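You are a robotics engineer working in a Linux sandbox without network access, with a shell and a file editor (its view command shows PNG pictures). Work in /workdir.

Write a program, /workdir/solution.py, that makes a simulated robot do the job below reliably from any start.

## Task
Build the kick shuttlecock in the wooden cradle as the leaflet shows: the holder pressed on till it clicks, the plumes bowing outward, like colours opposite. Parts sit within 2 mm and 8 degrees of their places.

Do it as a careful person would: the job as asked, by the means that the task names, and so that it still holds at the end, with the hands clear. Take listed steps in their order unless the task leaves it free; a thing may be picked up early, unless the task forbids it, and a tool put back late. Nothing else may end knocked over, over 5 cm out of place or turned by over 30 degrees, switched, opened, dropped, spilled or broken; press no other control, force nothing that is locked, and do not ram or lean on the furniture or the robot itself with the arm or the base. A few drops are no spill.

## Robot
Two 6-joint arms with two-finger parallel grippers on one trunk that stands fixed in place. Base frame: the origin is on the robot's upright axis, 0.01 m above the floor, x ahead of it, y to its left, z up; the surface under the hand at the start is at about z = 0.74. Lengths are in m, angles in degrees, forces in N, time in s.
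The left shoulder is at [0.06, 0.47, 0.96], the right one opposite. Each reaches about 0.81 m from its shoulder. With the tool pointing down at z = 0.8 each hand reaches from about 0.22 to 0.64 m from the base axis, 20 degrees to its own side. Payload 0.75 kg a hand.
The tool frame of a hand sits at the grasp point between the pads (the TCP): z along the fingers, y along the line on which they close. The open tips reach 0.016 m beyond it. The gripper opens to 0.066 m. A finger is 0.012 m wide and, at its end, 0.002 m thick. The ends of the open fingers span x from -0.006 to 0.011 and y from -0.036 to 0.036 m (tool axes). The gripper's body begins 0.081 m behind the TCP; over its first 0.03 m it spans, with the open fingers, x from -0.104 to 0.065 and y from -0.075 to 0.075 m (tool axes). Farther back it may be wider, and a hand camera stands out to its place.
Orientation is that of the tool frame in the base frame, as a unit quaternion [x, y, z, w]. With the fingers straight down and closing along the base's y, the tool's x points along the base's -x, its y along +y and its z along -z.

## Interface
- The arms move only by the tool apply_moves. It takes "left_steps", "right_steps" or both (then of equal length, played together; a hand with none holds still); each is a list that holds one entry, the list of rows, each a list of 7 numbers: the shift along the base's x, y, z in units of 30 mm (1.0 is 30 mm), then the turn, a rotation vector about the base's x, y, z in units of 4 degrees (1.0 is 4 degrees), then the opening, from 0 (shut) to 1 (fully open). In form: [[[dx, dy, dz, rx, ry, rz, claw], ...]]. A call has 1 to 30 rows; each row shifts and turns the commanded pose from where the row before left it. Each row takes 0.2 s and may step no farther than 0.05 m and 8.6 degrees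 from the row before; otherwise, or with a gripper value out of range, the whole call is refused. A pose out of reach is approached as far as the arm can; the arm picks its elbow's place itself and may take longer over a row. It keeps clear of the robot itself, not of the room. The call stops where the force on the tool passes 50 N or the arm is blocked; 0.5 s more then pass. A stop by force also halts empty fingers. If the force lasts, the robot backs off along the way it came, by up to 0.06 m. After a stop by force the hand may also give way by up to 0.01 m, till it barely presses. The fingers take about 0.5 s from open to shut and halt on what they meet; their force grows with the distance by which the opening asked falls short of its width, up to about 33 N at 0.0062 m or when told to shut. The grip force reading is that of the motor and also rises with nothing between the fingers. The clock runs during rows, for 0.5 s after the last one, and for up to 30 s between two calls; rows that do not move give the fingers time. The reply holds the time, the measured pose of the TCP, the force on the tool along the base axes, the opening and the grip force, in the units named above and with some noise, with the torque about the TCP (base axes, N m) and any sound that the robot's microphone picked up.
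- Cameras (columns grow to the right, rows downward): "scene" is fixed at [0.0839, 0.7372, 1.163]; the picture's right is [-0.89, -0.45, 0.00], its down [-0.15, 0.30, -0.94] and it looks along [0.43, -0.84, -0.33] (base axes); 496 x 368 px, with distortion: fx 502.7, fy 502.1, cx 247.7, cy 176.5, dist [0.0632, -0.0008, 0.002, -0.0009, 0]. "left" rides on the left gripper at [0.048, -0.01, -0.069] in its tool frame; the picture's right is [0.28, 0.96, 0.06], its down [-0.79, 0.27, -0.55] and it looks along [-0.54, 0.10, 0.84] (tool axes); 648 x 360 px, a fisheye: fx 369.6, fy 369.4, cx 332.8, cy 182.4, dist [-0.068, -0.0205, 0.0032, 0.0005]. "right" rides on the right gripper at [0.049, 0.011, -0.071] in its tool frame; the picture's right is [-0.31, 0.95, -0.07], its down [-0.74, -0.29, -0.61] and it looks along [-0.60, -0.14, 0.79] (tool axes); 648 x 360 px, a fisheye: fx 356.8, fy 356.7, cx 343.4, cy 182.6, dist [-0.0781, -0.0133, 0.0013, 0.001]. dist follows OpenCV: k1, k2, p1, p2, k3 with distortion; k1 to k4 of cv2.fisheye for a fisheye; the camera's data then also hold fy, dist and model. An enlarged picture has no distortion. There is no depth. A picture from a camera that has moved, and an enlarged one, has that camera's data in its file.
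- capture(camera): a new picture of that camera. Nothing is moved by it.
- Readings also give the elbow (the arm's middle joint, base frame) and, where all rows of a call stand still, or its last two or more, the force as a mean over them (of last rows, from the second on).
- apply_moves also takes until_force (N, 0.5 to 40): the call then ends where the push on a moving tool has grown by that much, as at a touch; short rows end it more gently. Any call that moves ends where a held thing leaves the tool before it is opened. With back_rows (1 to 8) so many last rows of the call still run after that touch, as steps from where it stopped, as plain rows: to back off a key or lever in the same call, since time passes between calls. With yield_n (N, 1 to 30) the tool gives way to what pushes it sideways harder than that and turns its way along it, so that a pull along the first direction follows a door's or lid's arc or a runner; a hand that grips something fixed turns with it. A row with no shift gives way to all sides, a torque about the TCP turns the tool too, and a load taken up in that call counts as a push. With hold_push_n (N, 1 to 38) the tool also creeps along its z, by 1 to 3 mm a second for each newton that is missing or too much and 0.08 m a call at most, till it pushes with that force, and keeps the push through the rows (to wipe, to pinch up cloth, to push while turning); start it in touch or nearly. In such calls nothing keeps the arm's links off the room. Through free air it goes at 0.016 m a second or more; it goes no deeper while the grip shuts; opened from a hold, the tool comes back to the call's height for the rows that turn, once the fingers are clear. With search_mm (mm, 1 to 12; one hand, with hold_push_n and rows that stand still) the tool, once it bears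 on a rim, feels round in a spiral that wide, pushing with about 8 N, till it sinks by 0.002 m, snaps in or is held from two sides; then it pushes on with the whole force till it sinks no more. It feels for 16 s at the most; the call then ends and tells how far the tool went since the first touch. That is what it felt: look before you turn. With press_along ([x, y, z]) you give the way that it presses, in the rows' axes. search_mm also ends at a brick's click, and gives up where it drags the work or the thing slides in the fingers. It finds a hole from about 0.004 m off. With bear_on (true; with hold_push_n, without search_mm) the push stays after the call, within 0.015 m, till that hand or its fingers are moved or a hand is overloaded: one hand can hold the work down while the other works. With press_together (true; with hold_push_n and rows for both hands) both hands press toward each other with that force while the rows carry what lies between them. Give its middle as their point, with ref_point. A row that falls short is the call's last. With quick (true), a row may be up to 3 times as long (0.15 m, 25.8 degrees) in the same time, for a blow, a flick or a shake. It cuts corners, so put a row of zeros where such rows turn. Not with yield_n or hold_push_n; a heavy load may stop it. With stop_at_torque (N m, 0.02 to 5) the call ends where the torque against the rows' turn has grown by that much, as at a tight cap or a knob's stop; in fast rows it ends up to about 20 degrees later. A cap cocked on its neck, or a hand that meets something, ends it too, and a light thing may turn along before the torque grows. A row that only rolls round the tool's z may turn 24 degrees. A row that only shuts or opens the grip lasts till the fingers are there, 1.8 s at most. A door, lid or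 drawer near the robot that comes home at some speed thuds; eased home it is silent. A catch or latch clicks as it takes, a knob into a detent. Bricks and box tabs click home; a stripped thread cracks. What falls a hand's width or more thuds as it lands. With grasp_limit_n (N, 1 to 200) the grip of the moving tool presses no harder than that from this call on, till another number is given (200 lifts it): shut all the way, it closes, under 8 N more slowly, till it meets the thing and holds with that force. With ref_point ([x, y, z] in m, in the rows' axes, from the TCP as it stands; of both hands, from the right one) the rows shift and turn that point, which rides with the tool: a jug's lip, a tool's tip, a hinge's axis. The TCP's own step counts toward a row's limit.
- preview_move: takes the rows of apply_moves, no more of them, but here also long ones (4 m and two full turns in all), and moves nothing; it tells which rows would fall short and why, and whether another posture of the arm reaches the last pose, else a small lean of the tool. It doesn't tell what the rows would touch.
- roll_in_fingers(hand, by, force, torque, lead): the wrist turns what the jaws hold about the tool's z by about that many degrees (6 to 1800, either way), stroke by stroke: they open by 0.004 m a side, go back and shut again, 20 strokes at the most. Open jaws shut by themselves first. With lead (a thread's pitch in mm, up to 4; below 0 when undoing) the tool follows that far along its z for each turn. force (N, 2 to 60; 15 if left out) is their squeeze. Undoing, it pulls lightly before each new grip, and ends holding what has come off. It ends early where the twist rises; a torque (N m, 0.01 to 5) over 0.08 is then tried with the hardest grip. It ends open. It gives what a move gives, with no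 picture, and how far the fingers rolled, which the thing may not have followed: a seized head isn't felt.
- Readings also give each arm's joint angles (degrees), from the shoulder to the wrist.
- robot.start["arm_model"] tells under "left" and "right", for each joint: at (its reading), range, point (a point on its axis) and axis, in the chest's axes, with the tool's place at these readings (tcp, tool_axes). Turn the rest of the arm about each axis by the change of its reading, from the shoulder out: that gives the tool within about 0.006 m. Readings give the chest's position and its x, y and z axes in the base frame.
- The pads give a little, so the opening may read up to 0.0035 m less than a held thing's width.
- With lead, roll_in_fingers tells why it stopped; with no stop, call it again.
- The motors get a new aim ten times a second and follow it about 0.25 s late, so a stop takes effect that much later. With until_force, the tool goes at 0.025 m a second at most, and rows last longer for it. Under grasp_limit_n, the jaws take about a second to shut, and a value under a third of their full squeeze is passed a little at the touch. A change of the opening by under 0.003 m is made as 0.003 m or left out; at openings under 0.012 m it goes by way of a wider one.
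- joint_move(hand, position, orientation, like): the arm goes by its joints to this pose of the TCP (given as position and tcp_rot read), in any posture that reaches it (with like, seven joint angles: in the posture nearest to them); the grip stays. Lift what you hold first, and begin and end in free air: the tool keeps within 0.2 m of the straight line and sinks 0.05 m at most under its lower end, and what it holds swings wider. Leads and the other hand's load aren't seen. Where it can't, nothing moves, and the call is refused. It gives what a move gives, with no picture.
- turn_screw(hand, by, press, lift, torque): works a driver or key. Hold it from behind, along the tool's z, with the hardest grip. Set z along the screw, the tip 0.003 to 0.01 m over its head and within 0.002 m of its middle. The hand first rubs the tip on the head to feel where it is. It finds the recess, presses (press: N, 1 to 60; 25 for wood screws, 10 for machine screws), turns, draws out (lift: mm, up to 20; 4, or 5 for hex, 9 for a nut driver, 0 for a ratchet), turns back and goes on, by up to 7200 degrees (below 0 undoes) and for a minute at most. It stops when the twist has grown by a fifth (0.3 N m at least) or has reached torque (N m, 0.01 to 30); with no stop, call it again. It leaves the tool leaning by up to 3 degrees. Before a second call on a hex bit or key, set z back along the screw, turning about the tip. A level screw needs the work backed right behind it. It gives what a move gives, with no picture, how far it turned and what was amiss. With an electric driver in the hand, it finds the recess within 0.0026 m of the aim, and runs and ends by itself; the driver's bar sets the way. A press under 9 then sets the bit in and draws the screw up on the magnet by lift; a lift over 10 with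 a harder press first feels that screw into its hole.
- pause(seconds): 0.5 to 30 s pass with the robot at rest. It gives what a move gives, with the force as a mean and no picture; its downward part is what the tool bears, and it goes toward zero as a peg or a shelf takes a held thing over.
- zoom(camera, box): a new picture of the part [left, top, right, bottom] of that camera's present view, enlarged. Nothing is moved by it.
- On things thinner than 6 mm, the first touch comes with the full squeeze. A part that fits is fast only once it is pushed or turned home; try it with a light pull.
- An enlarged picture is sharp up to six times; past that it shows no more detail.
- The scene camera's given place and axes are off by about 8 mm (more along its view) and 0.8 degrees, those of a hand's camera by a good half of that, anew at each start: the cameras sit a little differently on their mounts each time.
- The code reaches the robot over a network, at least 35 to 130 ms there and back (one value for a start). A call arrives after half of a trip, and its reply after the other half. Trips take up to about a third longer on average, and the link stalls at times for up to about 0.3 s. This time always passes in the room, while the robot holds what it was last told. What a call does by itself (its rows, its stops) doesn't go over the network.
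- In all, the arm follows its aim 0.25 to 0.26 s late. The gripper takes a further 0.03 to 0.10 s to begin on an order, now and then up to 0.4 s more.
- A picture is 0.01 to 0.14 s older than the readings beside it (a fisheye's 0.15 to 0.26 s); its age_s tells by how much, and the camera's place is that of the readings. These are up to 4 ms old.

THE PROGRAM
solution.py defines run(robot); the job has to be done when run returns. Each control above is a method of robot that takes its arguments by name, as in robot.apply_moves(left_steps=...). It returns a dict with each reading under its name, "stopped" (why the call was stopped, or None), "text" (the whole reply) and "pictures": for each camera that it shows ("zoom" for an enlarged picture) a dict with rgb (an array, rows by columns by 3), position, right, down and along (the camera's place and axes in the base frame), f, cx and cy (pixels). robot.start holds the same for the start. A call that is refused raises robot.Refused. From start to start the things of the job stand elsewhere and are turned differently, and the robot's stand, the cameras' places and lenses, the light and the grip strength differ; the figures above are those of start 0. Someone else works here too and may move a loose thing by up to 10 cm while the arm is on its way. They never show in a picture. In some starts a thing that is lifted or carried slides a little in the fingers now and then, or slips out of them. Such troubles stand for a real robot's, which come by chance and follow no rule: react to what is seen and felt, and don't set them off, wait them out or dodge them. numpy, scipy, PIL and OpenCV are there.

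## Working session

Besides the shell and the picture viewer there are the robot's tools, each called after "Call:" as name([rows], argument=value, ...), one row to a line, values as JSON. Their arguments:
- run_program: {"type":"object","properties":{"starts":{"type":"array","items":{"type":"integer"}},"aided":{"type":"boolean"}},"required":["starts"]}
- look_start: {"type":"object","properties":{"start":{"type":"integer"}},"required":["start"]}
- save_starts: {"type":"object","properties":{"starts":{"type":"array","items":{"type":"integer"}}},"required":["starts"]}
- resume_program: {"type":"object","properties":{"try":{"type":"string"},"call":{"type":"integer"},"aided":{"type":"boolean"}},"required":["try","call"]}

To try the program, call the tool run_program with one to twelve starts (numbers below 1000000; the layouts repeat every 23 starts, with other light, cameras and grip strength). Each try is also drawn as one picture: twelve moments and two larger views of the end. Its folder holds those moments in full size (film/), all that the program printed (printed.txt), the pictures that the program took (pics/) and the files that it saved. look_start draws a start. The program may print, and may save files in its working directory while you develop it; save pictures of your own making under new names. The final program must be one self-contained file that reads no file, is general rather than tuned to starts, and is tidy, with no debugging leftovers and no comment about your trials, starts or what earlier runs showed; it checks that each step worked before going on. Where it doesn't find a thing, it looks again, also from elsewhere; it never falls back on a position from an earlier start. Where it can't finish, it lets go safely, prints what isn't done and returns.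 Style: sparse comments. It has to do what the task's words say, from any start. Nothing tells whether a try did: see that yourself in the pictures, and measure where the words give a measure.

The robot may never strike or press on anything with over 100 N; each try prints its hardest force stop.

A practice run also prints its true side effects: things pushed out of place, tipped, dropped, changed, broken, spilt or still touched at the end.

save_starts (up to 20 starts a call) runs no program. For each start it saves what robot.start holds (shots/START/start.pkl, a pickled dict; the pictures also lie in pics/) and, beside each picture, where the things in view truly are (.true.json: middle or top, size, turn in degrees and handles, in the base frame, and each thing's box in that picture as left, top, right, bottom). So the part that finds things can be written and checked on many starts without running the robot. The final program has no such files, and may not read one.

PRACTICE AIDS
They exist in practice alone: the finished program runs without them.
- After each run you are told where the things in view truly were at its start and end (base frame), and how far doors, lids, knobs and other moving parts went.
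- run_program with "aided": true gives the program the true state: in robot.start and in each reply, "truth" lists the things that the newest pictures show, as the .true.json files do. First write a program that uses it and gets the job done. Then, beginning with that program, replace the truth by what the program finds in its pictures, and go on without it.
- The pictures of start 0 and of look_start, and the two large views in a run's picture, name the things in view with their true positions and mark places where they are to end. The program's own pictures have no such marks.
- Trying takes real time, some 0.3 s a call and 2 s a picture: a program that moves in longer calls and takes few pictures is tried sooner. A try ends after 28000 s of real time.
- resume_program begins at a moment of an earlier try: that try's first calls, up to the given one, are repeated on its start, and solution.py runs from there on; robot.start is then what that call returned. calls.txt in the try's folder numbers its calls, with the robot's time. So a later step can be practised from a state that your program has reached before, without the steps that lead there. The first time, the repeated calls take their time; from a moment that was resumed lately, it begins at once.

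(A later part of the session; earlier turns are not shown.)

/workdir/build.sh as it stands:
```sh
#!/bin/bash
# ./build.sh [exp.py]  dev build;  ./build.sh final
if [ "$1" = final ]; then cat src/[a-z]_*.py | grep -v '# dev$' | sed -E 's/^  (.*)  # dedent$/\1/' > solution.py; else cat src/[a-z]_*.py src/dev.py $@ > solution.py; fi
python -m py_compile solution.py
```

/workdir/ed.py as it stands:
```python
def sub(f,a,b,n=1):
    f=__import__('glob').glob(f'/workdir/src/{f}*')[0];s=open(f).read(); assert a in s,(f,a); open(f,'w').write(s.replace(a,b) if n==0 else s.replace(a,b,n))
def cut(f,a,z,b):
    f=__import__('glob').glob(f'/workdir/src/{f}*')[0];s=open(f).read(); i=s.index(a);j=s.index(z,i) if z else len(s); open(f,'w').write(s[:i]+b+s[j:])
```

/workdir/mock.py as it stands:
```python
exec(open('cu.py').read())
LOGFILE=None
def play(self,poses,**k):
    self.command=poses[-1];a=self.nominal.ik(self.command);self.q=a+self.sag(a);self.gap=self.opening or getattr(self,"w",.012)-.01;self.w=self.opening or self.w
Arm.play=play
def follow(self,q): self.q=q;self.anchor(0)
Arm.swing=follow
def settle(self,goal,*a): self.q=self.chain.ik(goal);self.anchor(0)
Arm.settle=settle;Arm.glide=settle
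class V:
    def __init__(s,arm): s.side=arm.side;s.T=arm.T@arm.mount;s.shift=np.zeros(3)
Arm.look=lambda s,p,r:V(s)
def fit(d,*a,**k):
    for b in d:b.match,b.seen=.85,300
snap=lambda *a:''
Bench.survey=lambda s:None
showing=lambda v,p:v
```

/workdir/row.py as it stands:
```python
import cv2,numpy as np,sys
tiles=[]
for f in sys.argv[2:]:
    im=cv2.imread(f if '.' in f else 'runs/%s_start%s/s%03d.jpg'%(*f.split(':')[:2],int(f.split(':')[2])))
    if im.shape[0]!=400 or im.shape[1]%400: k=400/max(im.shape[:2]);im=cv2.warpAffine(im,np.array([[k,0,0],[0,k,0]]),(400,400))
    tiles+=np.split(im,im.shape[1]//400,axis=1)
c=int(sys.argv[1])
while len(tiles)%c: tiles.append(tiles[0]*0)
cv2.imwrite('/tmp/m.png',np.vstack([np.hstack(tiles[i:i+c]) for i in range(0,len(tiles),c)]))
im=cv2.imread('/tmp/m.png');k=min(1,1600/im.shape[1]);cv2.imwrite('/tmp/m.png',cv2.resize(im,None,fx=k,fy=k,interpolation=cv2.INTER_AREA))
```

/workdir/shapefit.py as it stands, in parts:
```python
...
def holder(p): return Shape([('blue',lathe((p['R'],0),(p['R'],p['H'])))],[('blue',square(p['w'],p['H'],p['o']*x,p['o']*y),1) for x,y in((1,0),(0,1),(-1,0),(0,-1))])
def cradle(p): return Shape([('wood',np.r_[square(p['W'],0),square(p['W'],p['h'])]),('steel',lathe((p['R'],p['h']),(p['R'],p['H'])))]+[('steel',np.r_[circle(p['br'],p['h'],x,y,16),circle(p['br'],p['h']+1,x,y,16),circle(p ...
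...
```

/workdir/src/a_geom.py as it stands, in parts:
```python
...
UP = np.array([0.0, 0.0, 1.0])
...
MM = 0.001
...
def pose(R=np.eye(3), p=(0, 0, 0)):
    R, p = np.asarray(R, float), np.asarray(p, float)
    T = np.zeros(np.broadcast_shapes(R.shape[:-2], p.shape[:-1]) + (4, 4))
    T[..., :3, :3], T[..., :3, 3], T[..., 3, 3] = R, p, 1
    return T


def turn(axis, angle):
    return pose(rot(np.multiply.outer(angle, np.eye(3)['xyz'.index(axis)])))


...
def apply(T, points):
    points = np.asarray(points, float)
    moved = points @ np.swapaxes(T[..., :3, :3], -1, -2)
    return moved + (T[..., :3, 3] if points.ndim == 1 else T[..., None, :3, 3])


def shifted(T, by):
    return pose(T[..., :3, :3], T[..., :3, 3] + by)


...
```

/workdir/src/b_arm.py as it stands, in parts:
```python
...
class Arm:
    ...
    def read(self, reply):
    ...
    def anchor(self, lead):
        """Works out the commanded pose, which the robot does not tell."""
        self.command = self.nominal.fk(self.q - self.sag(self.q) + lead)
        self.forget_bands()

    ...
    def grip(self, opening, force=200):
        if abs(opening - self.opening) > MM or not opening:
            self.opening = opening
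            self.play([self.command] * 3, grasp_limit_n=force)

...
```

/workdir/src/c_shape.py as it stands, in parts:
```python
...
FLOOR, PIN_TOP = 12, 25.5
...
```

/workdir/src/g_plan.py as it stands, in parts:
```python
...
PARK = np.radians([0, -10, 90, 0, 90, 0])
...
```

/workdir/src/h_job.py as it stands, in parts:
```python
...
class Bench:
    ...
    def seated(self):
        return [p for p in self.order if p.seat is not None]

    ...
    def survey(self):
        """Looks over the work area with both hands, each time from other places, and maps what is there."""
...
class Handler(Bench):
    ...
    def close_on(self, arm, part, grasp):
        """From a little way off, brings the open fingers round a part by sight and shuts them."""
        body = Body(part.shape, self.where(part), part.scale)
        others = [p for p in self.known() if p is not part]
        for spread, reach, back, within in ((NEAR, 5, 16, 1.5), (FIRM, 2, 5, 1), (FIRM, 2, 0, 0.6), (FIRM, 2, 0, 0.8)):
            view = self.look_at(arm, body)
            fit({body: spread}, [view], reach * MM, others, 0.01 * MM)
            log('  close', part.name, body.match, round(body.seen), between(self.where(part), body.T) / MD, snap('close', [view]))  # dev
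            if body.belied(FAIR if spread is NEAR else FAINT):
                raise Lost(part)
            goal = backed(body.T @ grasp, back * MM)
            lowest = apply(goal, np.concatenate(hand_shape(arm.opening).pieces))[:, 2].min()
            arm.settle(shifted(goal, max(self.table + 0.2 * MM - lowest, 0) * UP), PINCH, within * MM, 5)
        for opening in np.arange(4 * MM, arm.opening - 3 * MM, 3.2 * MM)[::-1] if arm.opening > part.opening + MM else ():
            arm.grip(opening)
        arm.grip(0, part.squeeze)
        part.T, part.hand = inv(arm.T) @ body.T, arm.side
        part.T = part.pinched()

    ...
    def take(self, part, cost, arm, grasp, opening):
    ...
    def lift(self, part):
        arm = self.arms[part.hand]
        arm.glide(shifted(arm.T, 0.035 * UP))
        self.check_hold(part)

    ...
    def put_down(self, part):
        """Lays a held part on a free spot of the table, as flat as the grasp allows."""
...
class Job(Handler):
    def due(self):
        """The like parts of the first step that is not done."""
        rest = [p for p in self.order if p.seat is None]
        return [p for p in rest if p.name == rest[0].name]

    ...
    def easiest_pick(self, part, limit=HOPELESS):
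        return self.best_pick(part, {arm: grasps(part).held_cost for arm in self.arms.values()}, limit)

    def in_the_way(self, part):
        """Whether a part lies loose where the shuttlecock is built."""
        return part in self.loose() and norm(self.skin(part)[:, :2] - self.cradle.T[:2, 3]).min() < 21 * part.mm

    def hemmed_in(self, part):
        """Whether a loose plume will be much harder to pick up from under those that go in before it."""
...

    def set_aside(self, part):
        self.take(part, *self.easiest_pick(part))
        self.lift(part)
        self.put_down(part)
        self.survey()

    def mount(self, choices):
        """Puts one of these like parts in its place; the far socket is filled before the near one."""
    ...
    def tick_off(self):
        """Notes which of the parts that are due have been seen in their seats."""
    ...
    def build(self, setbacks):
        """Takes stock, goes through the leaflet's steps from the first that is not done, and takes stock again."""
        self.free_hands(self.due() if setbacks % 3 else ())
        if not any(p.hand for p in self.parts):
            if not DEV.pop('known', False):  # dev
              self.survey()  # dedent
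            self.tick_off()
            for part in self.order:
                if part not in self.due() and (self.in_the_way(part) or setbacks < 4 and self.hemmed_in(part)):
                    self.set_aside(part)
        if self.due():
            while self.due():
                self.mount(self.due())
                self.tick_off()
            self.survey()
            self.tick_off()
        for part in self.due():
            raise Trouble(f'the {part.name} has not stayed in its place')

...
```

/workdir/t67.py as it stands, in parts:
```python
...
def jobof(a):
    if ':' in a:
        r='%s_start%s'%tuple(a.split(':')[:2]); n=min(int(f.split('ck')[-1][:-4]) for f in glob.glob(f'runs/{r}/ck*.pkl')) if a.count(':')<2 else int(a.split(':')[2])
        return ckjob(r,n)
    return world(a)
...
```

Call:
run_program(starts=[3,49,72,95,118,141,164,187])

```text
start 3: the program ran to its end; ended at 165 s after 67 calls; force stops 0; side effects: kick feather is still touched; picture: runs/049_start3/film.png
truly, at the start (base frame, m): rubber foot middle [0.605, 0.056, 0.771], turned 151.0 degrees; steel washer middle [0.525, 0.198, 0.777], turned 40.0 degrees; red disc middle [0.584, 0.155, 0.778], turned -127.0 degrees; yellow disc middle [0.467, 0.243, 0.778], turned 36.0 degrees; pink plume middle [0.41, -0.059, 0.761], turned 63.0 degrees; green plume middle [0.655, -0.04, 0.761], turned -16.0 degrees; pink plume middle [0.308, 0.042, 0.761], turned 75.0 degrees; green plume middle [0.531, 0.031, 0.771], turned 43.0 degrees; feather holder middle [0.314, -0.025, 0.771], turned -96.0 degrees; feather block middle [0.477, -0.024, 0.769], turned -103.0 degrees; folded red t-shirt middle [0.502, -0.322, 0.789], turned -102.0 degrees; folded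 red t-shirt middle [0.506, -0.318, 0.768], turned -105.0 degrees; peg board middle [0.53, 0.195, 0.77], turned -127.0 degrees; tension disc middle [0.597, 0.294, 0.777], turned 60.0 degrees
truly, at the end (base frame, m): rubber foot middle [0.605, 0.056, 0.771], turned 151.0 degrees; steel washer middle [0.525, 0.198, 0.777], turned 40.0 degrees; red disc middle [0.584, 0.155, 0.778], turned -127.0 degrees; yellow disc middle [0.467, 0.243, 0.778], turned 36.0 degrees; pink plume middle [0.41, -0.059, 0.761], turned 63.0 degrees; green plume middle [0.656, -0.04, 0.794], turned -18.0 degrees; pink plume middle [0.308, 0.042, 0.761], turned 75.0 degrees; green plume middle [0.531, 0.031, 0.771], turned 43.0 degrees; feather holder middle [0.314, -0.025, 0.771], turned -96.0 degrees; feather block middle [0.477, -0.024, 0.769], turned -103.0 degrees; leaflet middle [0.867, 0.035, 0.889], turned -103.0 degrees; peg board middle [0.53, 0.195, 0.77], turned -127.0 degrees; thread guide middle [0.717, 0.225, 0.794], turned 60.0 degrees; tension buffer middle [0.655, 0.261, 0.772], turned 60.0 degrees; folded red t-shirt middle [0.506, -0.318, 0.768], turned -105.0 degrees; folded red t-shirt middle [0.502, -0.322, 0.789], turned -102.0 degrees

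start 49: the program ran to its end; ended at 192 s after 85 calls; force stops 0; side effects: kick feather is still touched; picture: runs/049_start49/film.png
truly, at the start (base frame, m): rubber foot middle [0.605, 0.055, 0.771], turned 151.0 degrees; steel washer middle [0.525, 0.198, 0.777], turned 40.0 degrees; red disc middle [0.584, 0.154, 0.778], turned -127.0 degrees; yellow disc middle [0.467, 0.243, 0.778], turned 36.0 degrees; pink plume middle [0.409, -0.059, 0.763], turned 67.0 degrees; green plume middle [0.658, -0.04, 0.761], turned -16.0 degrees; pink plume middle [0.307, 0.043, 0.763], turned 81.0 degrees; green plume middle [0.531, 0.03, 0.771], turned 43.0 degrees; feather holder middle [0.314, -0.025, 0.771], turned -96.0 degrees; feather block middle [0.477, -0.024, 0.769], turned -103.0 degrees; folded red t-shirt middle [0.502, -0.322, 0.789], turned -102.0 degrees; folded red t-shirt middle [0.505, -0.319, 0.768], turned -105.0 degrees; peg board middle [0.531, 0.195, 0.77], turned -127.0 degrees; tension disc middle [0.597, 0.294, 0.777], turned 60.0 degrees
truly, at the end (base frame, m): rubber foot middle [0.605, 0.055, 0.771], turned 151.0 degrees; steel washer middle [0.525, 0.198, 0.777], turned 40.0 degrees; red disc middle [0.584, 0.154, 0.778], turned -127.0 degrees; yellow disc middle [0.467, 0.243, 0.778], turned 36.0 degrees; pink plume middle [0.409, -0.059, 0.763], turned 67.0 degrees; green plume middle [0.69, -0.031, 0.793], turned -49.0 degrees; pink plume middle [0.307, 0.043, 0.763], turned 81.0 degrees; green plume middle [0.531, 0.03, 0.771], turned 43.0 degrees; feather holder middle [0.314, -0.025, 0.771], turned -96.0 degrees; feather block middle [0.477, -0.024, 0.769], turned -103.0 degrees; peg board middle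 [0.531, 0.195, 0.77], turned -127.0 degrees; thread guide middle [0.717, 0.224, 0.794], turned 60.0 degrees; leaflet middle [0.867, 0.035, 0.889], turned -103.0 degrees; tension buffer middle [0.655, 0.26, 0.772], turned 60.0 degrees; folded red t-shirt middle [0.502, -0.322, 0.789], turned -102.0 degrees; folded red t-shirt middle [0.505, -0.319, 0.768], turned -105.0 degrees

start 72: the program ran to its end; ended at 193 s after 83 calls; force stops 0; side effects: kick feather is still touched; picture: runs/049_start72/film.png
truly, at the start (base frame, m): rubber foot middle [0.605, 0.055, 0.771], turned 151.0 degrees; steel washer middle [0.525, 0.198, 0.777], turned 40.0 degrees; red disc middle [0.584, 0.154, 0.778], turned -127.0 degrees; yellow disc middle [0.467, 0.243, 0.778], turned 36.0 degrees; pink plume middle [0.409, -0.059, 0.763], turned 67.0 degrees; green plume middle [0.655, -0.04, 0.763], turned -11.0 degrees; pink plume middle [0.307, 0.043, 0.763], turned 81.0 degrees; green plume middle [0.531, 0.03, 0.771], turned 43.0 degrees; feather holder middle [0.314, -0.025, 0.771], turned -96.0 degrees; peg board middle [0.531, 0.195, 0.77], turned -127.0 degrees; tension disc middle [0.597, 0.294, 0.777], turned 60.0 degrees; feather block middle [0.477, -0.024, 0.769], turned -103.0 degrees; tension disc middle [0.627, 0.347, 0.777], turned 60.0 degrees; tension buffer middle [0.655, 0.26, 0.772], turned 60.0 degrees; brass pillar middle [0.686, 0.313, 0.78], turned 60.0 degrees; parts board middle [0.674, 0.284, 0.77], turned -120.0 degrees
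truly, at the end (base frame, m): rubber foot middle [0.605, 0.055, 0.771], turned 151.0 degrees; steel washer middle [0.525, 0.198, 0.777], turned 40.0 degrees; red disc middle [0.584, 0.154, 0.778], turned -127.0 degrees; yellow disc middle [0.467, 0.243, 0.778], turned 36.0 degrees; pink plume middle [0.409, -0.059, 0.763], turned 67.0 degrees; green plume middle [0.683, -0.031, 0.791], turned -34.0 degrees; pink plume middle [0.307, 0.043, 0.763], turned 81.0 degrees; green plume middle [0.531, 0.03, 0.771], turned 43.0 degrees; feather holder middle [0.314, -0.025, 0.771], turned -96.0 degrees; feather block middle [0.477, -0.024, 0.769], turned -103.0 degrees; peg board middle [0.531, 0.195, 0.77], turned -127.0 degrees; thread guide middle [0.717, 0.224, 0.794], turned 60.0 degrees; leaflet middle [0.867, 0.035, 0.889], turned -103.0 degrees; tension buffer middle [0.655, 0.26, 0.772], turned 60.0 degrees; parts board middle [0.674, 0.284, 0.77], turned -120.0 degrees; tension disc middle [0.597, 0.294, 0.777], turned 60.0 degrees

start 95: the program ran to its end; ended at 162 s after 66 calls; force stops 0; side effects: kick feather is still touched; picture: runs/049_start95/film.png
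truly, at the start (base frame, m): rubber foot middle [0.605, 0.055, 0.771], turned 151.0 degrees; steel washer middle [0.525, 0.198, 0.777], turned 40.0 degrees; red disc middle [0.584, 0.154, 0.778], turned -127.0 degrees; yellow disc middle [0.467, 0.243, 0.778], turned 36.0 degrees; pink plume middle [0.409, -0.059, 0.761], turned 63.0 degrees; green plume middle [0.656, -0.04, 0.761], turned -16.0 degrees; pink plume middle [0.307, 0.044, 0.761], turned 75.0 degrees; green plume middle [0.531, 0.03, 0.771], turned 43.0 degrees; feather holder middle [0.314, -0.025, 0.771], turned -96.0 degrees; feather block middle [0.477, -0.024, 0.769], turned -103.0 degrees; folded red t-shirt middle [0.502, -0.322, 0.789], turned -102.0 degrees; folded red t-shirt middle [0.505, -0.319, 0.768], turned -105.0 degrees; peg board middle [0.531, 0.195, 0.77], turned -127.0 degrees; tension disc middle [0.597, 0.294, 0.777], turned 60.0 degrees; tension disc middle [0.627, 0.347, 0.777], turned 60.0 degrees; tension buffer middle [0.655, 0.26, 0.772], turned 60.0 degrees
truly, at the end (base frame, m): rubber foot middle [0.605, 0.055, 0.771], turned 151.0 degrees; steel washer middle [0.525, 0.198, 0.777], turned 40.0 degrees; red disc middle [0.584, 0.154, 0.778], turned -127.0 degrees; yellow disc middle [0.467, 0.243, 0.778], turned 36.0 degrees; pink plume middle [0.409, -0.059, 0.761], turned 63.0 degrees; green plume middle [0.658, -0.044, 0.792], turned -17.0 degrees; pink plume middle [0.307, 0.044, 0.761], turned 75.0 degrees; green plume middle [0.531, 0.03, 0.771], turned 43.0 degrees; feather holder middle [0.314, -0.025, 0.771], turned -96.0 degrees; feather block middle [0.477, -0.024, 0.769], turned -103.0 degrees; leaflet middle [0.867, 0.035, 0.889], turned -103.0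 degrees; peg board middle [0.531, 0.195, 0.77], turned -127.0 degrees; thread guide middle [0.717, 0.224, 0.794], turned 60.0 degrees; tension buffer middle [0.655, 0.26, 0.772], turned 60.0 degrees; folded red t-shirt middle [0.505, -0.319, 0.768], turned -105.0 degrees; folded red t-shirt middle [0.502, -0.322, 0.789], turned -102.0 degrees

start 118: the program ran to its end; ended at 190 s after 86 calls; force stops 0; side effects: kick feather is still touched; picture: runs/049_start118/film.png
truly, at the start (base frame, m): rubber foot middle [0.605, 0.056, 0.771], turned 151.0 degrees; steel washer middle [0.525, 0.198, 0.777], turned 40.0 degrees; red disc middle [0.584, 0.155, 0.778], turned -127.0 degrees; yellow disc middle [0.467, 0.243, 0.778], turned 36.0 degrees; pink plume middle [0.409, -0.059, 0.761], turned 63.0 degrees; green plume middle [0.657, -0.04, 0.761], turned -16.0 degrees; pink plume middle [0.308, 0.042, 0.761], turned 75.0 degrees; green plume middle [0.531, 0.031, 0.771], turned 43.0 degrees; feather holder middle [0.314, -0.025, 0.771], turned -96.0 degrees; feather block middle [0.477, -0.024, 0.769], turned -103.0 degrees; folded red t-shirt middle [0.502, -0.322, 0.789], turned -102.0 degrees; folded red t-shirt middle [0.506, -0.318, 0.768], turned -105.0 degrees; peg board middle [0.53, 0.195, 0.77], turned -127.0 degrees; tension disc middle [0.597, 0.294, 0.777], turned 60.0 degrees; tension buffer middle [0.655, 0.261, 0.772], turned 60.0 degrees
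truly, at the end (base frame, m): rubber foot middle [0.605, 0.056, 0.771], turned 151.0 degrees; steel washer middle [0.525, 0.198, 0.777], turned 40.0 degrees; red disc middle [0.584, 0.155, 0.778], turned -127.0 degrees; yellow disc middle [0.467, 0.243, 0.778], turned 36.0 degrees; pink plume middle [0.409, -0.059, 0.761], turned 63.0 degrees; green plume middle [0.698, -0.01, 0.802], turned 44.0 degrees; pink plume middle [0.308, 0.042, 0.761], turned 75.0 degrees; green plume middle [0.531, 0.031, 0.771], turned 43.0 degrees; feather holder middle [0.314, -0.025, 0.771], turned -96.0 degrees; feather block middle [0.477, -0.024, 0.769], turned -103.0 degrees; peg board middle [0.53, 0.195, 0.77], turned -127.0 degrees; thread guide middle [0.717, 0.225, 0.794], turned 60.0 degrees; leaflet middle [0.867, 0.035, 0.889], turned -103.0 degrees; folded red t-shirt middle [0.502, -0.322, 0.789], turned -102.0 degrees; folded red t-shirt middle [0.506, -0.318, 0.768], turned -105.0 degrees; tension buffer middle [0.655, 0.261, 0.772], turned 60.0 degrees

start 141: the program ran to its end; ended at 204 s after 87 calls; force stops 0; side effects: kick feather is still touched; picture: runs/049_start141/film.png
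truly, at the start (base frame, m): rubber foot middle [0.605, 0.055, 0.771], turned 151.0 degrees; steel washer middle [0.525, 0.198, 0.777], turned 40.0 degrees; red disc middle [0.584, 0.154, 0.778], turned -127.0 degrees; yellow disc middle [0.467, 0.243, 0.778], turned 36.0 degrees; pink plume middle [0.41, -0.059, 0.763], turned 68.0 degrees; green plume middle [0.655, -0.04, 0.763], turned -10.0 degrees; pink plume middle [0.307, 0.043, 0.763], turned 81.0 degrees; green plume middle [0.531, 0.03, 0.771], turned 43.0 degrees; feather holder middle [0.314, -0.025, 0.771], turned -96.0 degrees; feather block middle [0.477, -0.024, 0.769], turned -103.0 degrees; folded red t-shirt middle [0.502, -0.322, 0.789], turned -102.0 degrees; folded red t-shirt middle [0.505, -0.319, 0.768], turned -105.0 degrees; peg board middle [0.531, 0.195, 0.77], turned -127.0 degrees; tension disc middle [0.597, 0.294, 0.777], turned 60.0 degrees
truly, at the end (base frame, m): rubber foot middle [0.605, 0.055, 0.771], turned 151.0 degrees; steel washer middle [0.525, 0.198, 0.777], turned 40.0 degrees; red disc middle [0.584, 0.154, 0.778], turned -127.0 degrees; yellow disc middle [0.467, 0.243, 0.778], turned 36.0 degrees; pink plume middle [0.41, -0.059, 0.763], turned 68.0 degrees; green plume middle [0.664, -0.043, 0.799], turned -138.0 degrees; pink plume middle [0.307, 0.043, 0.763], turned 81.0 degrees; green plume middle [0.531, 0.03, 0.771], turned 43.0 degrees; feather holder middle [0.314, -0.025, 0.771], turned -96.0 degrees; feather block middle [0.477, -0.024, 0.769], turned -103.0 degrees; peg board middle [0.531, 0.195, 0.77], turned -127.0 degrees; thread guide middle [0.717, 0.224, 0.794], turned 60.0 degrees; leaflet middle [0.867, 0.035, 0.889], turned -103.0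 degrees; tension buffer middle [0.655, 0.26, 0.772], turned 60.0 degrees; parts board middle [0.674, 0.284, 0.77], turned -120.0 degrees; tension disc middle [0.597, 0.294, 0.777], turned 60.0 degrees

start 164: the program ran to its end; ended at 352 s after 157 calls; force stops 1, the hardest at 50 N; side effects: kick feather is still touched; picture: runs/049_start164/film.png
truly, at the start (base frame, m): rubber foot middle [0.605, 0.055, 0.771], turned 151.0 degrees; steel washer middle [0.525, 0.198, 0.777], turned 40.0 degrees; red disc middle [0.584, 0.154, 0.778], turned -127.0 degrees; yellow disc middle [0.467, 0.243, 0.778], turned 36.0 degrees; pink plume middle [0.409, -0.059, 0.763], turned 67.0 degrees; green plume middle [0.656, -0.04, 0.763], turned -11.0 degrees; pink plume middle [0.307, 0.043, 0.763], turned 81.0 degrees; green plume middle [0.531, 0.03, 0.771], turned 43.0 degrees; feather holder middle [0.314, -0.025, 0.771], turned -96.0 degrees; feather block middle [0.477, -0.024, 0.769], turned -103.0 degrees; peg board middle [0.531, 0.195, 0.77], turned -127.0 degrees; folded red t-shirt middle [0.502, -0.322, 0.789], turned -102.0 degrees; tension disc middle [0.597, 0.294, 0.777], turned 60.0 degrees; folded red t-shirt middle [0.505, -0.319, 0.768], turned -105.0 degrees; tension disc middle [0.627, 0.347, 0.777], turned 60.0 degrees; tension buffer middle [0.655, 0.26, 0.772], turned 60.0 degrees
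truly, at the end (base frame, m): rubber foot middle [0.605, 0.055, 0.771], turned 151.0 degrees; steel washer middle [0.525, 0.198, 0.777], turned 40.0 degrees; red disc middle [0.584, 0.154, 0.778], turned -127.0 degrees; yellow disc middle [0.467, 0.243, 0.778], turned 36.0 degrees; pink plume middle [0.409, -0.059, 0.763], turned 67.0 degrees; green plume middle [0.661, -0.041, 0.794], turned -130.0 degrees; pink plume middle [0.307, 0.043, 0.763], turned 81.0 degrees; green plume middle [0.531, 0.03, 0.771], turned 43.0 degrees; feather holder middle [0.314, -0.025, 0.771], turned -96.0 degrees; feather block middle [0.477, -0.024, 0.769], turned -103.0 degrees; peg board middle [0.531, 0.195, 0.77], turned -127.0 degrees; leaflet middle [0.867, 0.035, 0.889], turned -103.0 degrees; thread guide middle [0.717, 0.224, 0.794], turned 60.0 degrees; tension buffer middle [0.655, 0.26, 0.772], turned 60.0 degrees; tension disc middle [0.597, 0.294, 0.777], turned 60.0 degrees; parts board middle [0.674, 0.284, 0.77], turned -120.0 degrees

start 187: the program ran to its end; ended at 193 s after 86 calls; force stops 0; side effects: kick feather is still touched; picture: runs/049_start187/film.png
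truly, at the start (base frame, m): rubber foot middle [0.605, 0.056, 0.771], turned 151.0 degrees; steel washer middle [0.525, 0.198, 0.777], turned 40.0 degrees; red disc middle [0.584, 0.155, 0.778], turned -127.0 degrees; yellow disc middle [0.467, 0.243, 0.778], turned 36.0 degrees; pink plume middle [0.409, -0.06, 0.763], turned 67.0 degrees; green plume middle [0.658, -0.039, 0.761], turned -16.0 degrees; pink plume middle [0.307, 0.043, 0.763], turned 80.0 degrees; green plume middle [0.531, 0.031, 0.771], turned 43.0 degrees; feather holder middle [0.314, -0.025, 0.771], turned -96.0 degrees; feather block middle [0.477, -0.024, 0.769], turned -103.0 degrees; peg board middle [0.53, 0.195, 0.77], turned -127.0 degrees; tension disc middle [0.597, 0.294, 0.777], turned 60.0 degrees; folded red t-shirt middle [0.502, -0.322, 0.789], turned -102.0 degrees; folded red t-shirt middle [0.506, -0.318, 0.768], turned -105.0 degrees; tension disc middle [0.627, 0.347, 0.777], turned 60.0 degrees; tension buffer middle [0.655, 0.261, 0.772], turned 60.0 degrees
truly, at the end (base frame, m): rubber foot middle [0.605, 0.056, 0.771], turned 151.0 degrees; steel washer middle [0.525, 0.198, 0.777], turned 40.0 degrees; red disc middle [0.584, 0.155, 0.778], turned -127.0 degrees; yellow disc middle [0.467, 0.243, 0.778], turned 36.0 degrees; pink plume middle [0.409, -0.06, 0.763], turned 67.0 degrees; green plume middle [0.667, -0.04, 0.801], turned -135.0 degrees; pink plume middle [0.307, 0.043, 0.763], turned 80.0 degrees; green plume middle [0.531, 0.031, 0.771], turned 43.0 degrees; feather holder middle [0.314, -0.025, 0.771], turned -96.0 degrees; feather block middle [0.477, -0.024, 0.769], turned -103.0 degrees; peg board middle [0.53, 0.195, 0.77], turned -127.0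 degrees; thread guide middle [0.717, 0.225, 0.794], turned 60.0 degrees; leaflet middle [0.867, 0.035, 0.889], turned -103.0 degrees; tension buffer middle [0.655, 0.261, 0.772], turned 60.0 degrees; folded red t-shirt middle [0.502, -0.322, 0.789], turned -102.0 degrees; folded red t-shirt middle [0.506, -0.318, 0.768], turned -105.0 degrees
```

```bash
cd /workdir; for s in 3 49 72 95 118 141 164 187; do echo "== $s"; grep "pick\|  hold\|TROUBLE\|NOTE\|HELD\|FAR" runs/049_start$s/log.txt | cut -c1-170; done
```

```text
== 3
[288] FAR [647.  33.   3. 648. -19.  14. 669. -93.   6.]
[348] pick green plume right 10.199 0.013 [ 3.18  0.   52.97] [ 0.54  0.49 -0.68] [35.   69.22 39.25 12.46 27.97 98.17]
[369]   hold 5.7 [-0.79 -0.63 -0.12  1.64 -0.79  0.65] pinch [ 2.69  0.16 52.14]
[369] HELD green plume True
== 49
[290] FAR [649.  33.   3. 650. -19.  13. 673. -93.   6.]
[353] pick green plume left 13.868 0.028 [-0.   0.  11.2] [ 0.55 -0.54 -0.64] [ 35.54  68.74  43.16  21.94  19.03 -26.85]
[385]   hold 3.0 [-0.04 -0.66  0.43  1.4  -1.25 -1.31] pinch [-2.55  0.48 11.66]
[390]   hold 3.0 [-1.95 -0.04  3.19  1.65 -0.53  0.07] pinch [-4.17  0.07  8.62]
[390] HELD green plume True
== 72
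[271] FAR [645.  34.   3. 644. -18.  11. 669. -91.   8.]
[337] pick green plume left 15.405 0.028 [-0.    0.   11.19] [ 0.56 -0.52 -0.65] [ 36.16  67.34  45.82  18.62  17.65 -28.35]
[366]   hold 3.1 [-2.38 -1.23 -1.34 -1.34  2.81 -1.78] pinch [ 0.73  1.68 13.17]
[375]   hold 3.1 [ -6.15   0.93   2.28  26.29   7.18 -10.92] pinch [-1.64  2.66  7.89]
[385]   hold 3.1 [ -4.52  -0.58   2.9   75.77  -0.34 -44.54] pinch [-3.65  0.61  9.22]
[385] HELD green plume True
== 95
[309] FAR [647.  33.   3. 648. -19.  13. 670. -93.   6.]
[348] pick green plume right 9.362 0.013 [ 3.18  0.   52.89] [ 0.54  0.49 -0.68] [34.98 69.23 39.02 12.74 28.23 98.21]
[368]   hold 1.9 [-6.35  0.1   3.55 -2.3  -6.93 -2.59] pinch [ 2.07 -0.44 50.51]
[368] HELD green plume True
== 118
[309] FAR [648.  34.   3. 649. -18.  13. 671. -92.   6.]
[347] pick green plume left 13.524 0.028 [-0.   0.  11.2] [ 0.55 -0.54 -0.64] [ 35.5   68.38  43.7   22.26  19.17 -27.87]
[378]   hold 3.0 [-2.02 -0.16 -0.89  0.33  2.42  1.17] pinch [-3.06  0.44 12.79]
[387]   hold 3.0 [ -3.06   0.5    1.79 -66.92   7.21  43.03] pinch [-1.62  5.68  9.97]
[387] HELD green plume True
== 141
[282] FAR [646.  33.   3. 645. -19.  11. 670. -92.   8.]
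[337] pick green plume left 16.018 0.028 [-0.   0.  11.2] [ 0.56 -0.52 -0.64] [ 36.27  67.78  45.21  17.86  17.58 -27.78]
[368]   hold 2.9 [-1.99 -0.8  -1.59  0.68  3.98  0.34] pinch [ 0.92  3.08 12.89]
[377]   hold 2.9 [-7.52  0.87  4.65 17.18 10.96 -8.44] pinch [-2.46  5.19  4.24]
[387]   hold 2.9 [ -3.54  -0.37   1.76  62.86   9.41 -38.15] pinch [-5.16  2.58  9.32]
[387] HELD green plume True
== 164
[292] FAR [647.  33.   3. 645. -19.  11. 670. -92.   8.]
[341] pick green plume left 14.535 0.028 [-0.    0.   11.21] [ 0.55 -0.52 -0.65] [ 35.94  68.04  44.12  19.24  19.18 -29.42]
[368]   NOTE 179.2 stopped in row 2 (left hand): the force on the tool passed its limit at 50 N (the readings are from after the stop); the commanded pose is now the meas
[368] TROUBLE the left arm was stopped: stopped in row 2 (left hand): the force on the tool passed its limit at 50 N (the readings are from after the stop); the commanded
[447] FAR [642.  29.   3. 672. -14.  12. 692. -88.   9.]
[448] pick green plume right 9.787 0.013 [ 37.71  -0.   122.25] [ 0.68  0.3  -0.67] [ 32.48  69.27  40.07 -16.09  26.94 -42.63]
[472]   hold 0.3 [-0.17 -0.19  0.24  0.18  0.03  0.15] pinch [ 37.45  -0.35 122.22]
[477]   hold 0.3 [ -3.12  -3.06 -17.91   3.1  -10.68   0.4 ] pinch [ 39.24  -0.64 121.45]
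[477] HELD green plume True
== 187
[290] FAR [648.  34.   3. 649. -18.  13. 672. -92.   6.]
[351] pick green plume left 13.698 0.028 [-0.    0.   11.19] [ 0.54 -0.54 -0.65] [ 35.46  68.93  42.45  21.61  20.32 -26.54]
[382]   hold 3.0 [-1.45 -0.53 -0.75  0.62  3.28  2.46] pinch [-1.15  1.07 12.33]
[390]   hold 3.0 [ -1.13   2.57   1.34 -23.72   1.52  27.83] pinch [-3.01  1.73 11.67]
[390] HELD green plume True
```

```bash
cd /workdir && grep -A8 "pick green plume left" runs/049_start164/log.txt | cut -c1-330; cat t61.py; sed -n 56,72p runs/049_start164/calls.txt | cut -c1-200; OMP_NUM_THREADS=1 python t61.py 049:164 54 72
```

```text
[341] pick green plume left 14.535 0.028 [-0.    0.   11.21] [ 0.55 -0.52 -0.65] [ 35.94  68.04  44.12  19.24  19.18 -29.42]
[356]   close green plume 0.753 160 [-0.9   0.44 -0.28 -0.29  0.79  0.23] #1
[359]   close green plume 0.732 65 [-0.92  0.41 -0.51 -0.28  0.29  0.29] #2
[361]   close green plume 0.723 54 [-0.77  0.48 -0.63 -0.45  0.43  0.24] #3
[364]   close green plume 0.689 55 [-0.97  0.43 -0.52 -0.4   0.46  0.4 ] #4
[368]   NOTE 179.2 stopped in row 2 (left hand): the force on the tool passed its limit at 50 N (the readings are from after the stop); the commanded pose is now the measured one None
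[368] TROUBLE the left arm was stopped: stopped in row 2 (left hand): the force on the tool passed its limit at 50 N (the readings are from after the stop); the commanded pose is now the measured one set_aside>take>close_on>grip>play
[432] rubber foot [0.84]
[432] feather holder [0.81]
exec(open('cu.py').read())
r='%s_start%s'%tuple(sys.argv[1].split(':'));job=ckjob(r)
for m in moves(r):
    if any(int(a)<=m['n']<=int(b) for a,b in zip(sys.argv[2::2],sys.argv[3::2])):
        T=job.arms[m['side']].chain.fk(m['q']); print(m['n'],m['side'][0],m['kind'],m['rows'],((apply(T,PINCH)-job.table*UP)/MM).round(1),m['wrench'][:3],(m['q']/DEG).round(1))
56 151.8 s apply_moves
57 157.5 s apply_moves
58 157.6 s zoom
59 160.5 s apply_moves
60 161.5 s apply_moves
61 162.5 s apply_moves
62 162.5 s zoom
63 164.2 s apply_moves
64 165.2 s apply_moves
65 165.3 s zoom
66 166.4 s apply_moves
67 167.4 s apply_moves
68 168.4 s apply_moves
69 169.4 s apply_moves
70 170.4 s apply_moves
71 170.5 s zoom
72 171.6 s apply_moves
55 r swing 22 [ 404.6 -466.   350.6] [4.7 0.3 3.4] [  0.  -10.   90.1   0.1  89.7  -0. ]
56 l grip 3 [394.3 474.1 346.5] [ 4.5 -0.4  2.1] [-0.  -9.8 90.3  0.2 89.6 -0. ]
57 l swing 25 [633.9  31.   48.4] [-8.8  5.3  3.4] [ 36.   58.9  54.2  19.6  18.2 -29.8]
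59 l glide 11 [635.3  32.9  15.7] [-9.2  4.1  3.9] [ 35.5  62.8  52.9  25.4  16.4 -35.3]
60 l creep 2 [635.3  32.6  15.6] [-8.3  5.8  2.9] [ 35.6  62.8  52.7  23.6  16.4 -33.5]
61 l creep 2 [637.   31.   16.6] [-9.5  3.9  3.1] [ 35.6  63.2  51.9  23.6  16.6 -33.4]
63 l glide 5 [640.9  24.1   7.9] [-10.3   6.6   2.6] [ 36.   66.2  47.4  20.3  17.8 -30. ]
64 l creep 2 [641.4  24.9   7.8] [-7.1  2.9  3.3] [ 35.8  66.3  47.3  21.9  18.  -31.5]
66 l creep 2 [645.2  22.8   7.9] [-11.4   6.9   3.4] [ 35.8  67.6  44.6  20.1  19.3 -30. ]
67 l creep 2 [645.2  22.7   8.2] [-1.4  1.5  0.8] [ 35.8  67.6  44.4  19.9  19.6 -29.7]
68 l creep 2 [645.1  22.5   7.8] [-10.8   6.1   5.7] [ 35.8  67.7  44.4  20.3  19.6 -29.8]
69 l creep 2 [645.3  22.4   7.9] [ 0.  -1.3  0.3] [ 35.8  67.7  44.3  20.3  19.6 -29.8]
70 l creep 2 [645.3  22.4   7.9] [ 1.1 -1.4  0.1] [ 35.8  67.7  44.3  20.3  19.6 -29.8]
72 l creep 2 [645.2  22.6   8. ] [-8.3  5.4  1.9] [ 35.8  67.7  44.2  20.   19.9 -29.8]
```

```bash
cd /workdir; OMP_NUM_THREADS=1 python t61.py 049:164 72 84; ls runs/049_start164 | head -30; sed -n 74,82p runs/049_start164/calls.txt | cut -c1-200
```

```text
72 l creep 2 [645.2  22.6   8. ] [-8.3  5.4  1.9] [ 35.8  67.7  44.2  20.   19.9 -29.8]
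73 l creep 2 [645.2  22.6   7.9] [ 2.5 -1.7 -0.3] [ 35.8  67.7  44.2  19.9  19.9 -29.5]
74 l creep 2 [645.2  22.7   7.9] [ 7.2 -4.1 -1.6] [ 35.8  67.7  44.1  19.7  19.9 -29.4]
75 l grip 3 [644.5  23.    7.8] [-2.7  2.2  0.5] [ 35.9  67.6  44.1  18.8  20.3 -28.3]
76 l grip 3 [644.   22.6   7.9] [-2.3  0.1  0.8] [ 35.9  67.6  44.   18.6  20.6 -28.2]
77 l grip 3 [645.5  22.6   8.8] [ 7.1 -3.8 -2.5] [ 35.9  67.7  43.9  18.3  20.1 -28.1]
78 l grip 3 [644.5  22.2   8.4] [ 2.4 -2.1 -1.7] [ 35.9  67.7  43.9  18.9  20.4 -28.4]
80 l glide 14 [632.7  35.6  50.3] [11.1 -8.2 -4. ] [ 35.6  58.   55.   20.2  19.2 -29.8]
81 l grip 3 [632.   37.1  49.1] [ 4.7 -4.  -3.8] [ 35.4  58.   55.1  21.   19.7 -30.8]
82 l swing 20 [398.5 416.4 210.4] [ 5.8 -1.5  0.9] [ 15.7  -5.2 112.1  -9.4  66.9 -65.9]
84 l swing 11 [545.4 366.9 209.5] [-5.7  2.   0.3] [ 21.8   6.9 109.2 -43.3  31.8 -48.6]
calls.txt
ck132.pkl
ck54.pkl
film
film.png
log.txt
moves.pkl
pics
printed.txt
s001.jpg
s001.pkl
s002.jpg
s002.pkl
s003.jpg
s003.pkl
s004.jpg
s004.pkl
s005.jpg
s005.pkl
s006.jpg
s006.pkl
s007.jpg
s007.pkl
s008.jpg
s008.pkl
s009.jpg
s009.pkl
s010.jpg
s010.pkl
solution.py
74 173.6 s apply_moves
75 174.8 s apply_moves
76 176.0 s apply_moves
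77 177.2 s apply_moves
78 178.4 s apply_moves
79 179.2 s apply_moves
80 182.7 s apply_moves
81 184.3 s apply_moves
82 189.0 s apply_moves
```

```bash
cd /workdir; OMP_NUM_THREADS=1 python row.py 4 049:164:1 049:164:4 049:141:4 049:49:4 && echo done
```

```text
done
```

View /tmp/m.png

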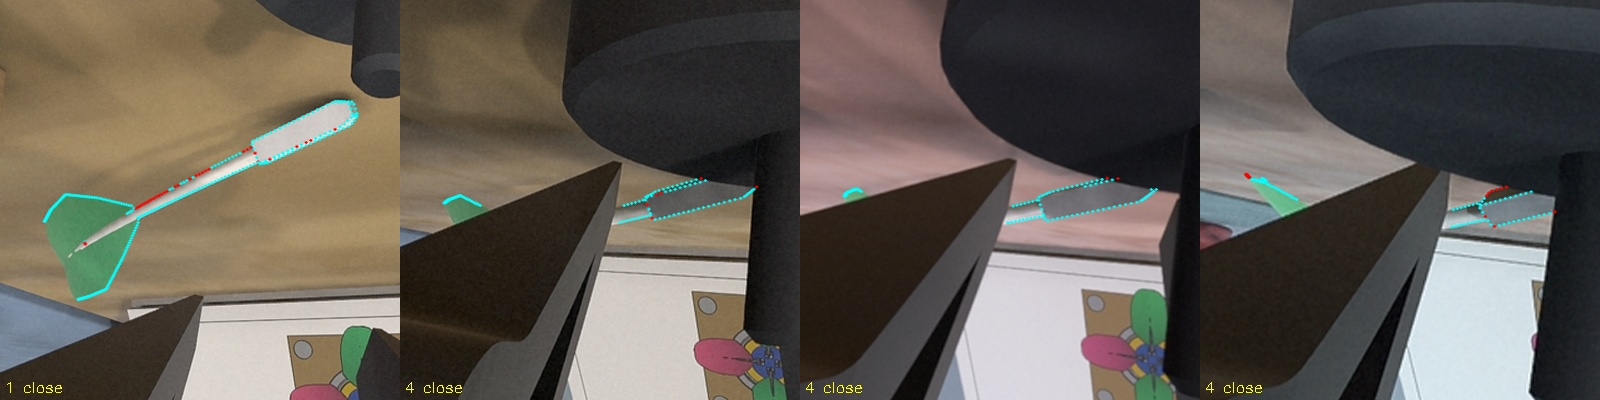

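```bash
cd /workdir && ./build.sh && cat > t75.py <<'E'
exec(open('t67.py').read().split('for a in sys.argv')[0])
import time
for a in sys.argv[1:]:
    b=jobof(a)
    for arm in b.arms.values(): arm.q=PARK;arm.anchor(0)
    rows={i:[] for i in range(4)}; t=time.time()
    def note():
        for i,p in enumerate(b.plumes):
            if p.T is None or b.in_the_way(p): continue
            c,arm,g,o=b.easiest_pick(p); rows[i].append((c,arm.side[0] if arm else '-'))
    note()
    for k,q in enumerate(b.order[:5]):
        q.T=shifted(b.cradle.T,(FLOOR+q.level)*q.mm*UP); q.seat=pose()
        if k in (0,4): note()
    room=b.room
    for i,part in enumerate(b.plumes):
        if not rows[i]: continue
        crown = b.cradle.T @ shifted(part.sockets, (FLOOR + b.holder.level) * part.mm * UP)
        b.room = np.concatenate([room, *apply(crown[[1, 3] + [0] * (part.vane == 'green')], part.shape.skin * part.scale)])
        c,arm,g,o=b.easiest_pick(part); rows[i].append((c,arm.side[0] if arm else '-'))
        if max(c for c,_ in rows[i])>4: print(a,part.name,' '.join('%.1f%s'%r for r in rows[i]),flush=True)
E
(OMP_NUM_THREADS=1 timeout 550 python t75.py 049:49 049:72 049:164 049:95 0 1 2 4 5 6 7 > /tmp/a.txt 2>&1 &
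OMP_NUM_THREADS=1 timeout 550 python t75.py 8 9 10 12 13 14 15 16 17 18 19 041:20 041:21 041:22 041:34 > /tmp/b.txt 2>&1; wait); cat /tmp/a.txt /tmp/b.txt
```

```text
049:49 green plume 13.9l 12.5l 13.6l 32.7r
049:49 green plume 2.0l 2.0l 2.0l 6.0r
049:72 green plume 15.4l 13.9l 14.0l 27.4r
049:72 green plume 1.9l 1.9l 1.9l 5.8r
049:164 green plume 14.5l 13.6l 13.6l 27.9r
049:164 green plume 2.1l 2.1l 2.1l 4.4r
049:95 green plume 9.4r 9.4r 10.5r 10.5r
049:95 green plume 2.0l 2.0l 2.0l 6.3r
0 pink plume 9.1r 9.1r 9.1r 9.2r
5 green plume 3.0l 3.0l 2.8l 5.5l
10 green plume 2.4r 2.4r 2.4r 12.4r
13 green plume 1.9l 2.7l 3.0l 9.1l
041:34 green plume 1.0l 1.0l 1.3l 4.0l
```

```bash
cd /workdir && cat > /tmp/e.py <<'E'
from ed import *
sub('h_', """        for opening in np.arange(4 * MM, arm.opening - 3 * MM, 3.2 * MM)[::-1] if arm.opening > part.opening + MM else ():
            arm.grip(opening)
""", """        askew = arm.opening > part.opening + MM
        while askew and arm.opening > 7 * MM:
            arm.grip(arm.opening - 3.2 * MM)
""")
sub('h_', """round a part by sight and shuts them.\"\"\"""", """round a part by sight and shuts them, slowly if it has to turn.\"\"\"""")
sub('h_', """    def set_aside(self, part):
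        self.take(part, *self.easiest_pick(part))
        self.lift(part)
        self.put_down(part)
        self.survey()
""", """    def make_room(self, setbacks):
        \"\"\"Lays parts of later steps aside where they would hinder the work or be hindered by it.\"\"\"
        for part in self.order:
            if part not in self.due() and (self.in_the_way(part) or setbacks < 4 and self.seated() and self.hemmed_in(part)):
                self.take(part, *self.easiest_pick(part))
                self.lift(part)
                self.put_down(part)
                self.survey()
""")
sub('h_', """            for part in self.order:
                if part not in self.due() and (self.in_the_way(part) or setbacks < 4 and self.hemmed_in(part)):
                    self.set_aside(part)
""", """            self.make_room(setbacks)
""")
sub('h_', """                self.mount(self.due())
                self.tick_off()
""", """                self.mount(self.due())
                self.tick_off()
                if self.seated() == [self.foot]:
                    self.make_room(0)
""")
E
PYTHONPATH=. python /tmp/e.py && ./build.sh; cat t36.py
(OMP_NUM_THREADS=1 timeout 560 python t36.py 0 3 4 10 > /tmp/a.txt 2>&1 &
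OMP_NUM_THREADS=1 timeout 560 python t36.py 13 17 18 19 > /tmp/b.txt 2>&1; wait); cut -c1-220 /tmp/a.txt /tmp/b.txt | tail -40
```

```text
exec(open('mock.py').read())
import re
for n in sys.argv[1:]:
    b=world(n);DEV['known']=True;t=time.time();LOGFILE=f'/tmp/t36_{n}.log';open(LOGFILE,'w');msg=''
    try: b.build(0);b.withdraw()
    except Trouble as e: msg=f'{e} {where_raised()}'
    L=open(LOGFILE).read()
    print(n,len(b.seated()),f'{time.time()-t:.0f}s',[round(float(x),1) for x in re.findall(r'pick \w+ \w+ \w+ ([\d.]+)',L)],'ho',L.count("handover"),"aside",L.count("put down"),'paths',[round(float(x)) for x in re.findall(r'path \w+ \d+ (-[1-9][\d.]+)',L)],msg,flush=True)
import resource;print(resource.getrusage(0).ru_maxrss//1024,'MB')
0 9 70s [0.2, 1.7, 1.1, 2.0, 0.4, 1.3, 7.0, 3.8, 4.4] ho 4 aside 0 paths [-2, -1] 
3 9 88s [1.0, 2.0, 0.5, 0.6, 0.5, 0.3, 0.9, 3.8, 3.8, 15.8] ho 2 aside 1 paths [-2, -2] 
4 9 76s [0.4, 1.1, 1.7, 0.8, 0.4, 1.0, 3.9, 3.4, 6.2] ho 3 aside 0 paths [] 
10 9 89s [0.4, 2.4, 0.8, 0.7, 0.8, 0.5, 0.8, 4.7, 5.8, 2.0] ho 3 aside 1 paths [-1, -1, -1] 
211 MB
13 9 100s [1.4, 2.7, 0.8, 0.7, 0.8, 0.4, 0.5, 2.8, 2.0, 4.1] ho 2 aside 1 paths [-3] 
17 9 76s [1.2, 0.5, 0.6, 0.4, 0.2, 0.9, 5.2, 6.1, 4.9] ho 5 aside 0 paths [-2] 
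18 9 69s [0.1, 0.4, 0.3, 0.3, 0.2, 1.3, 4.7, 4.2, 6.3] ho 4 aside 0 paths [-1] 
19 9 71s [0.4, 0.8, 1.3, 0.6, 0.3, 0.8, 6.0, 4.5, 3.8] ho 4 aside 0 paths [-1] 
212 MB
```

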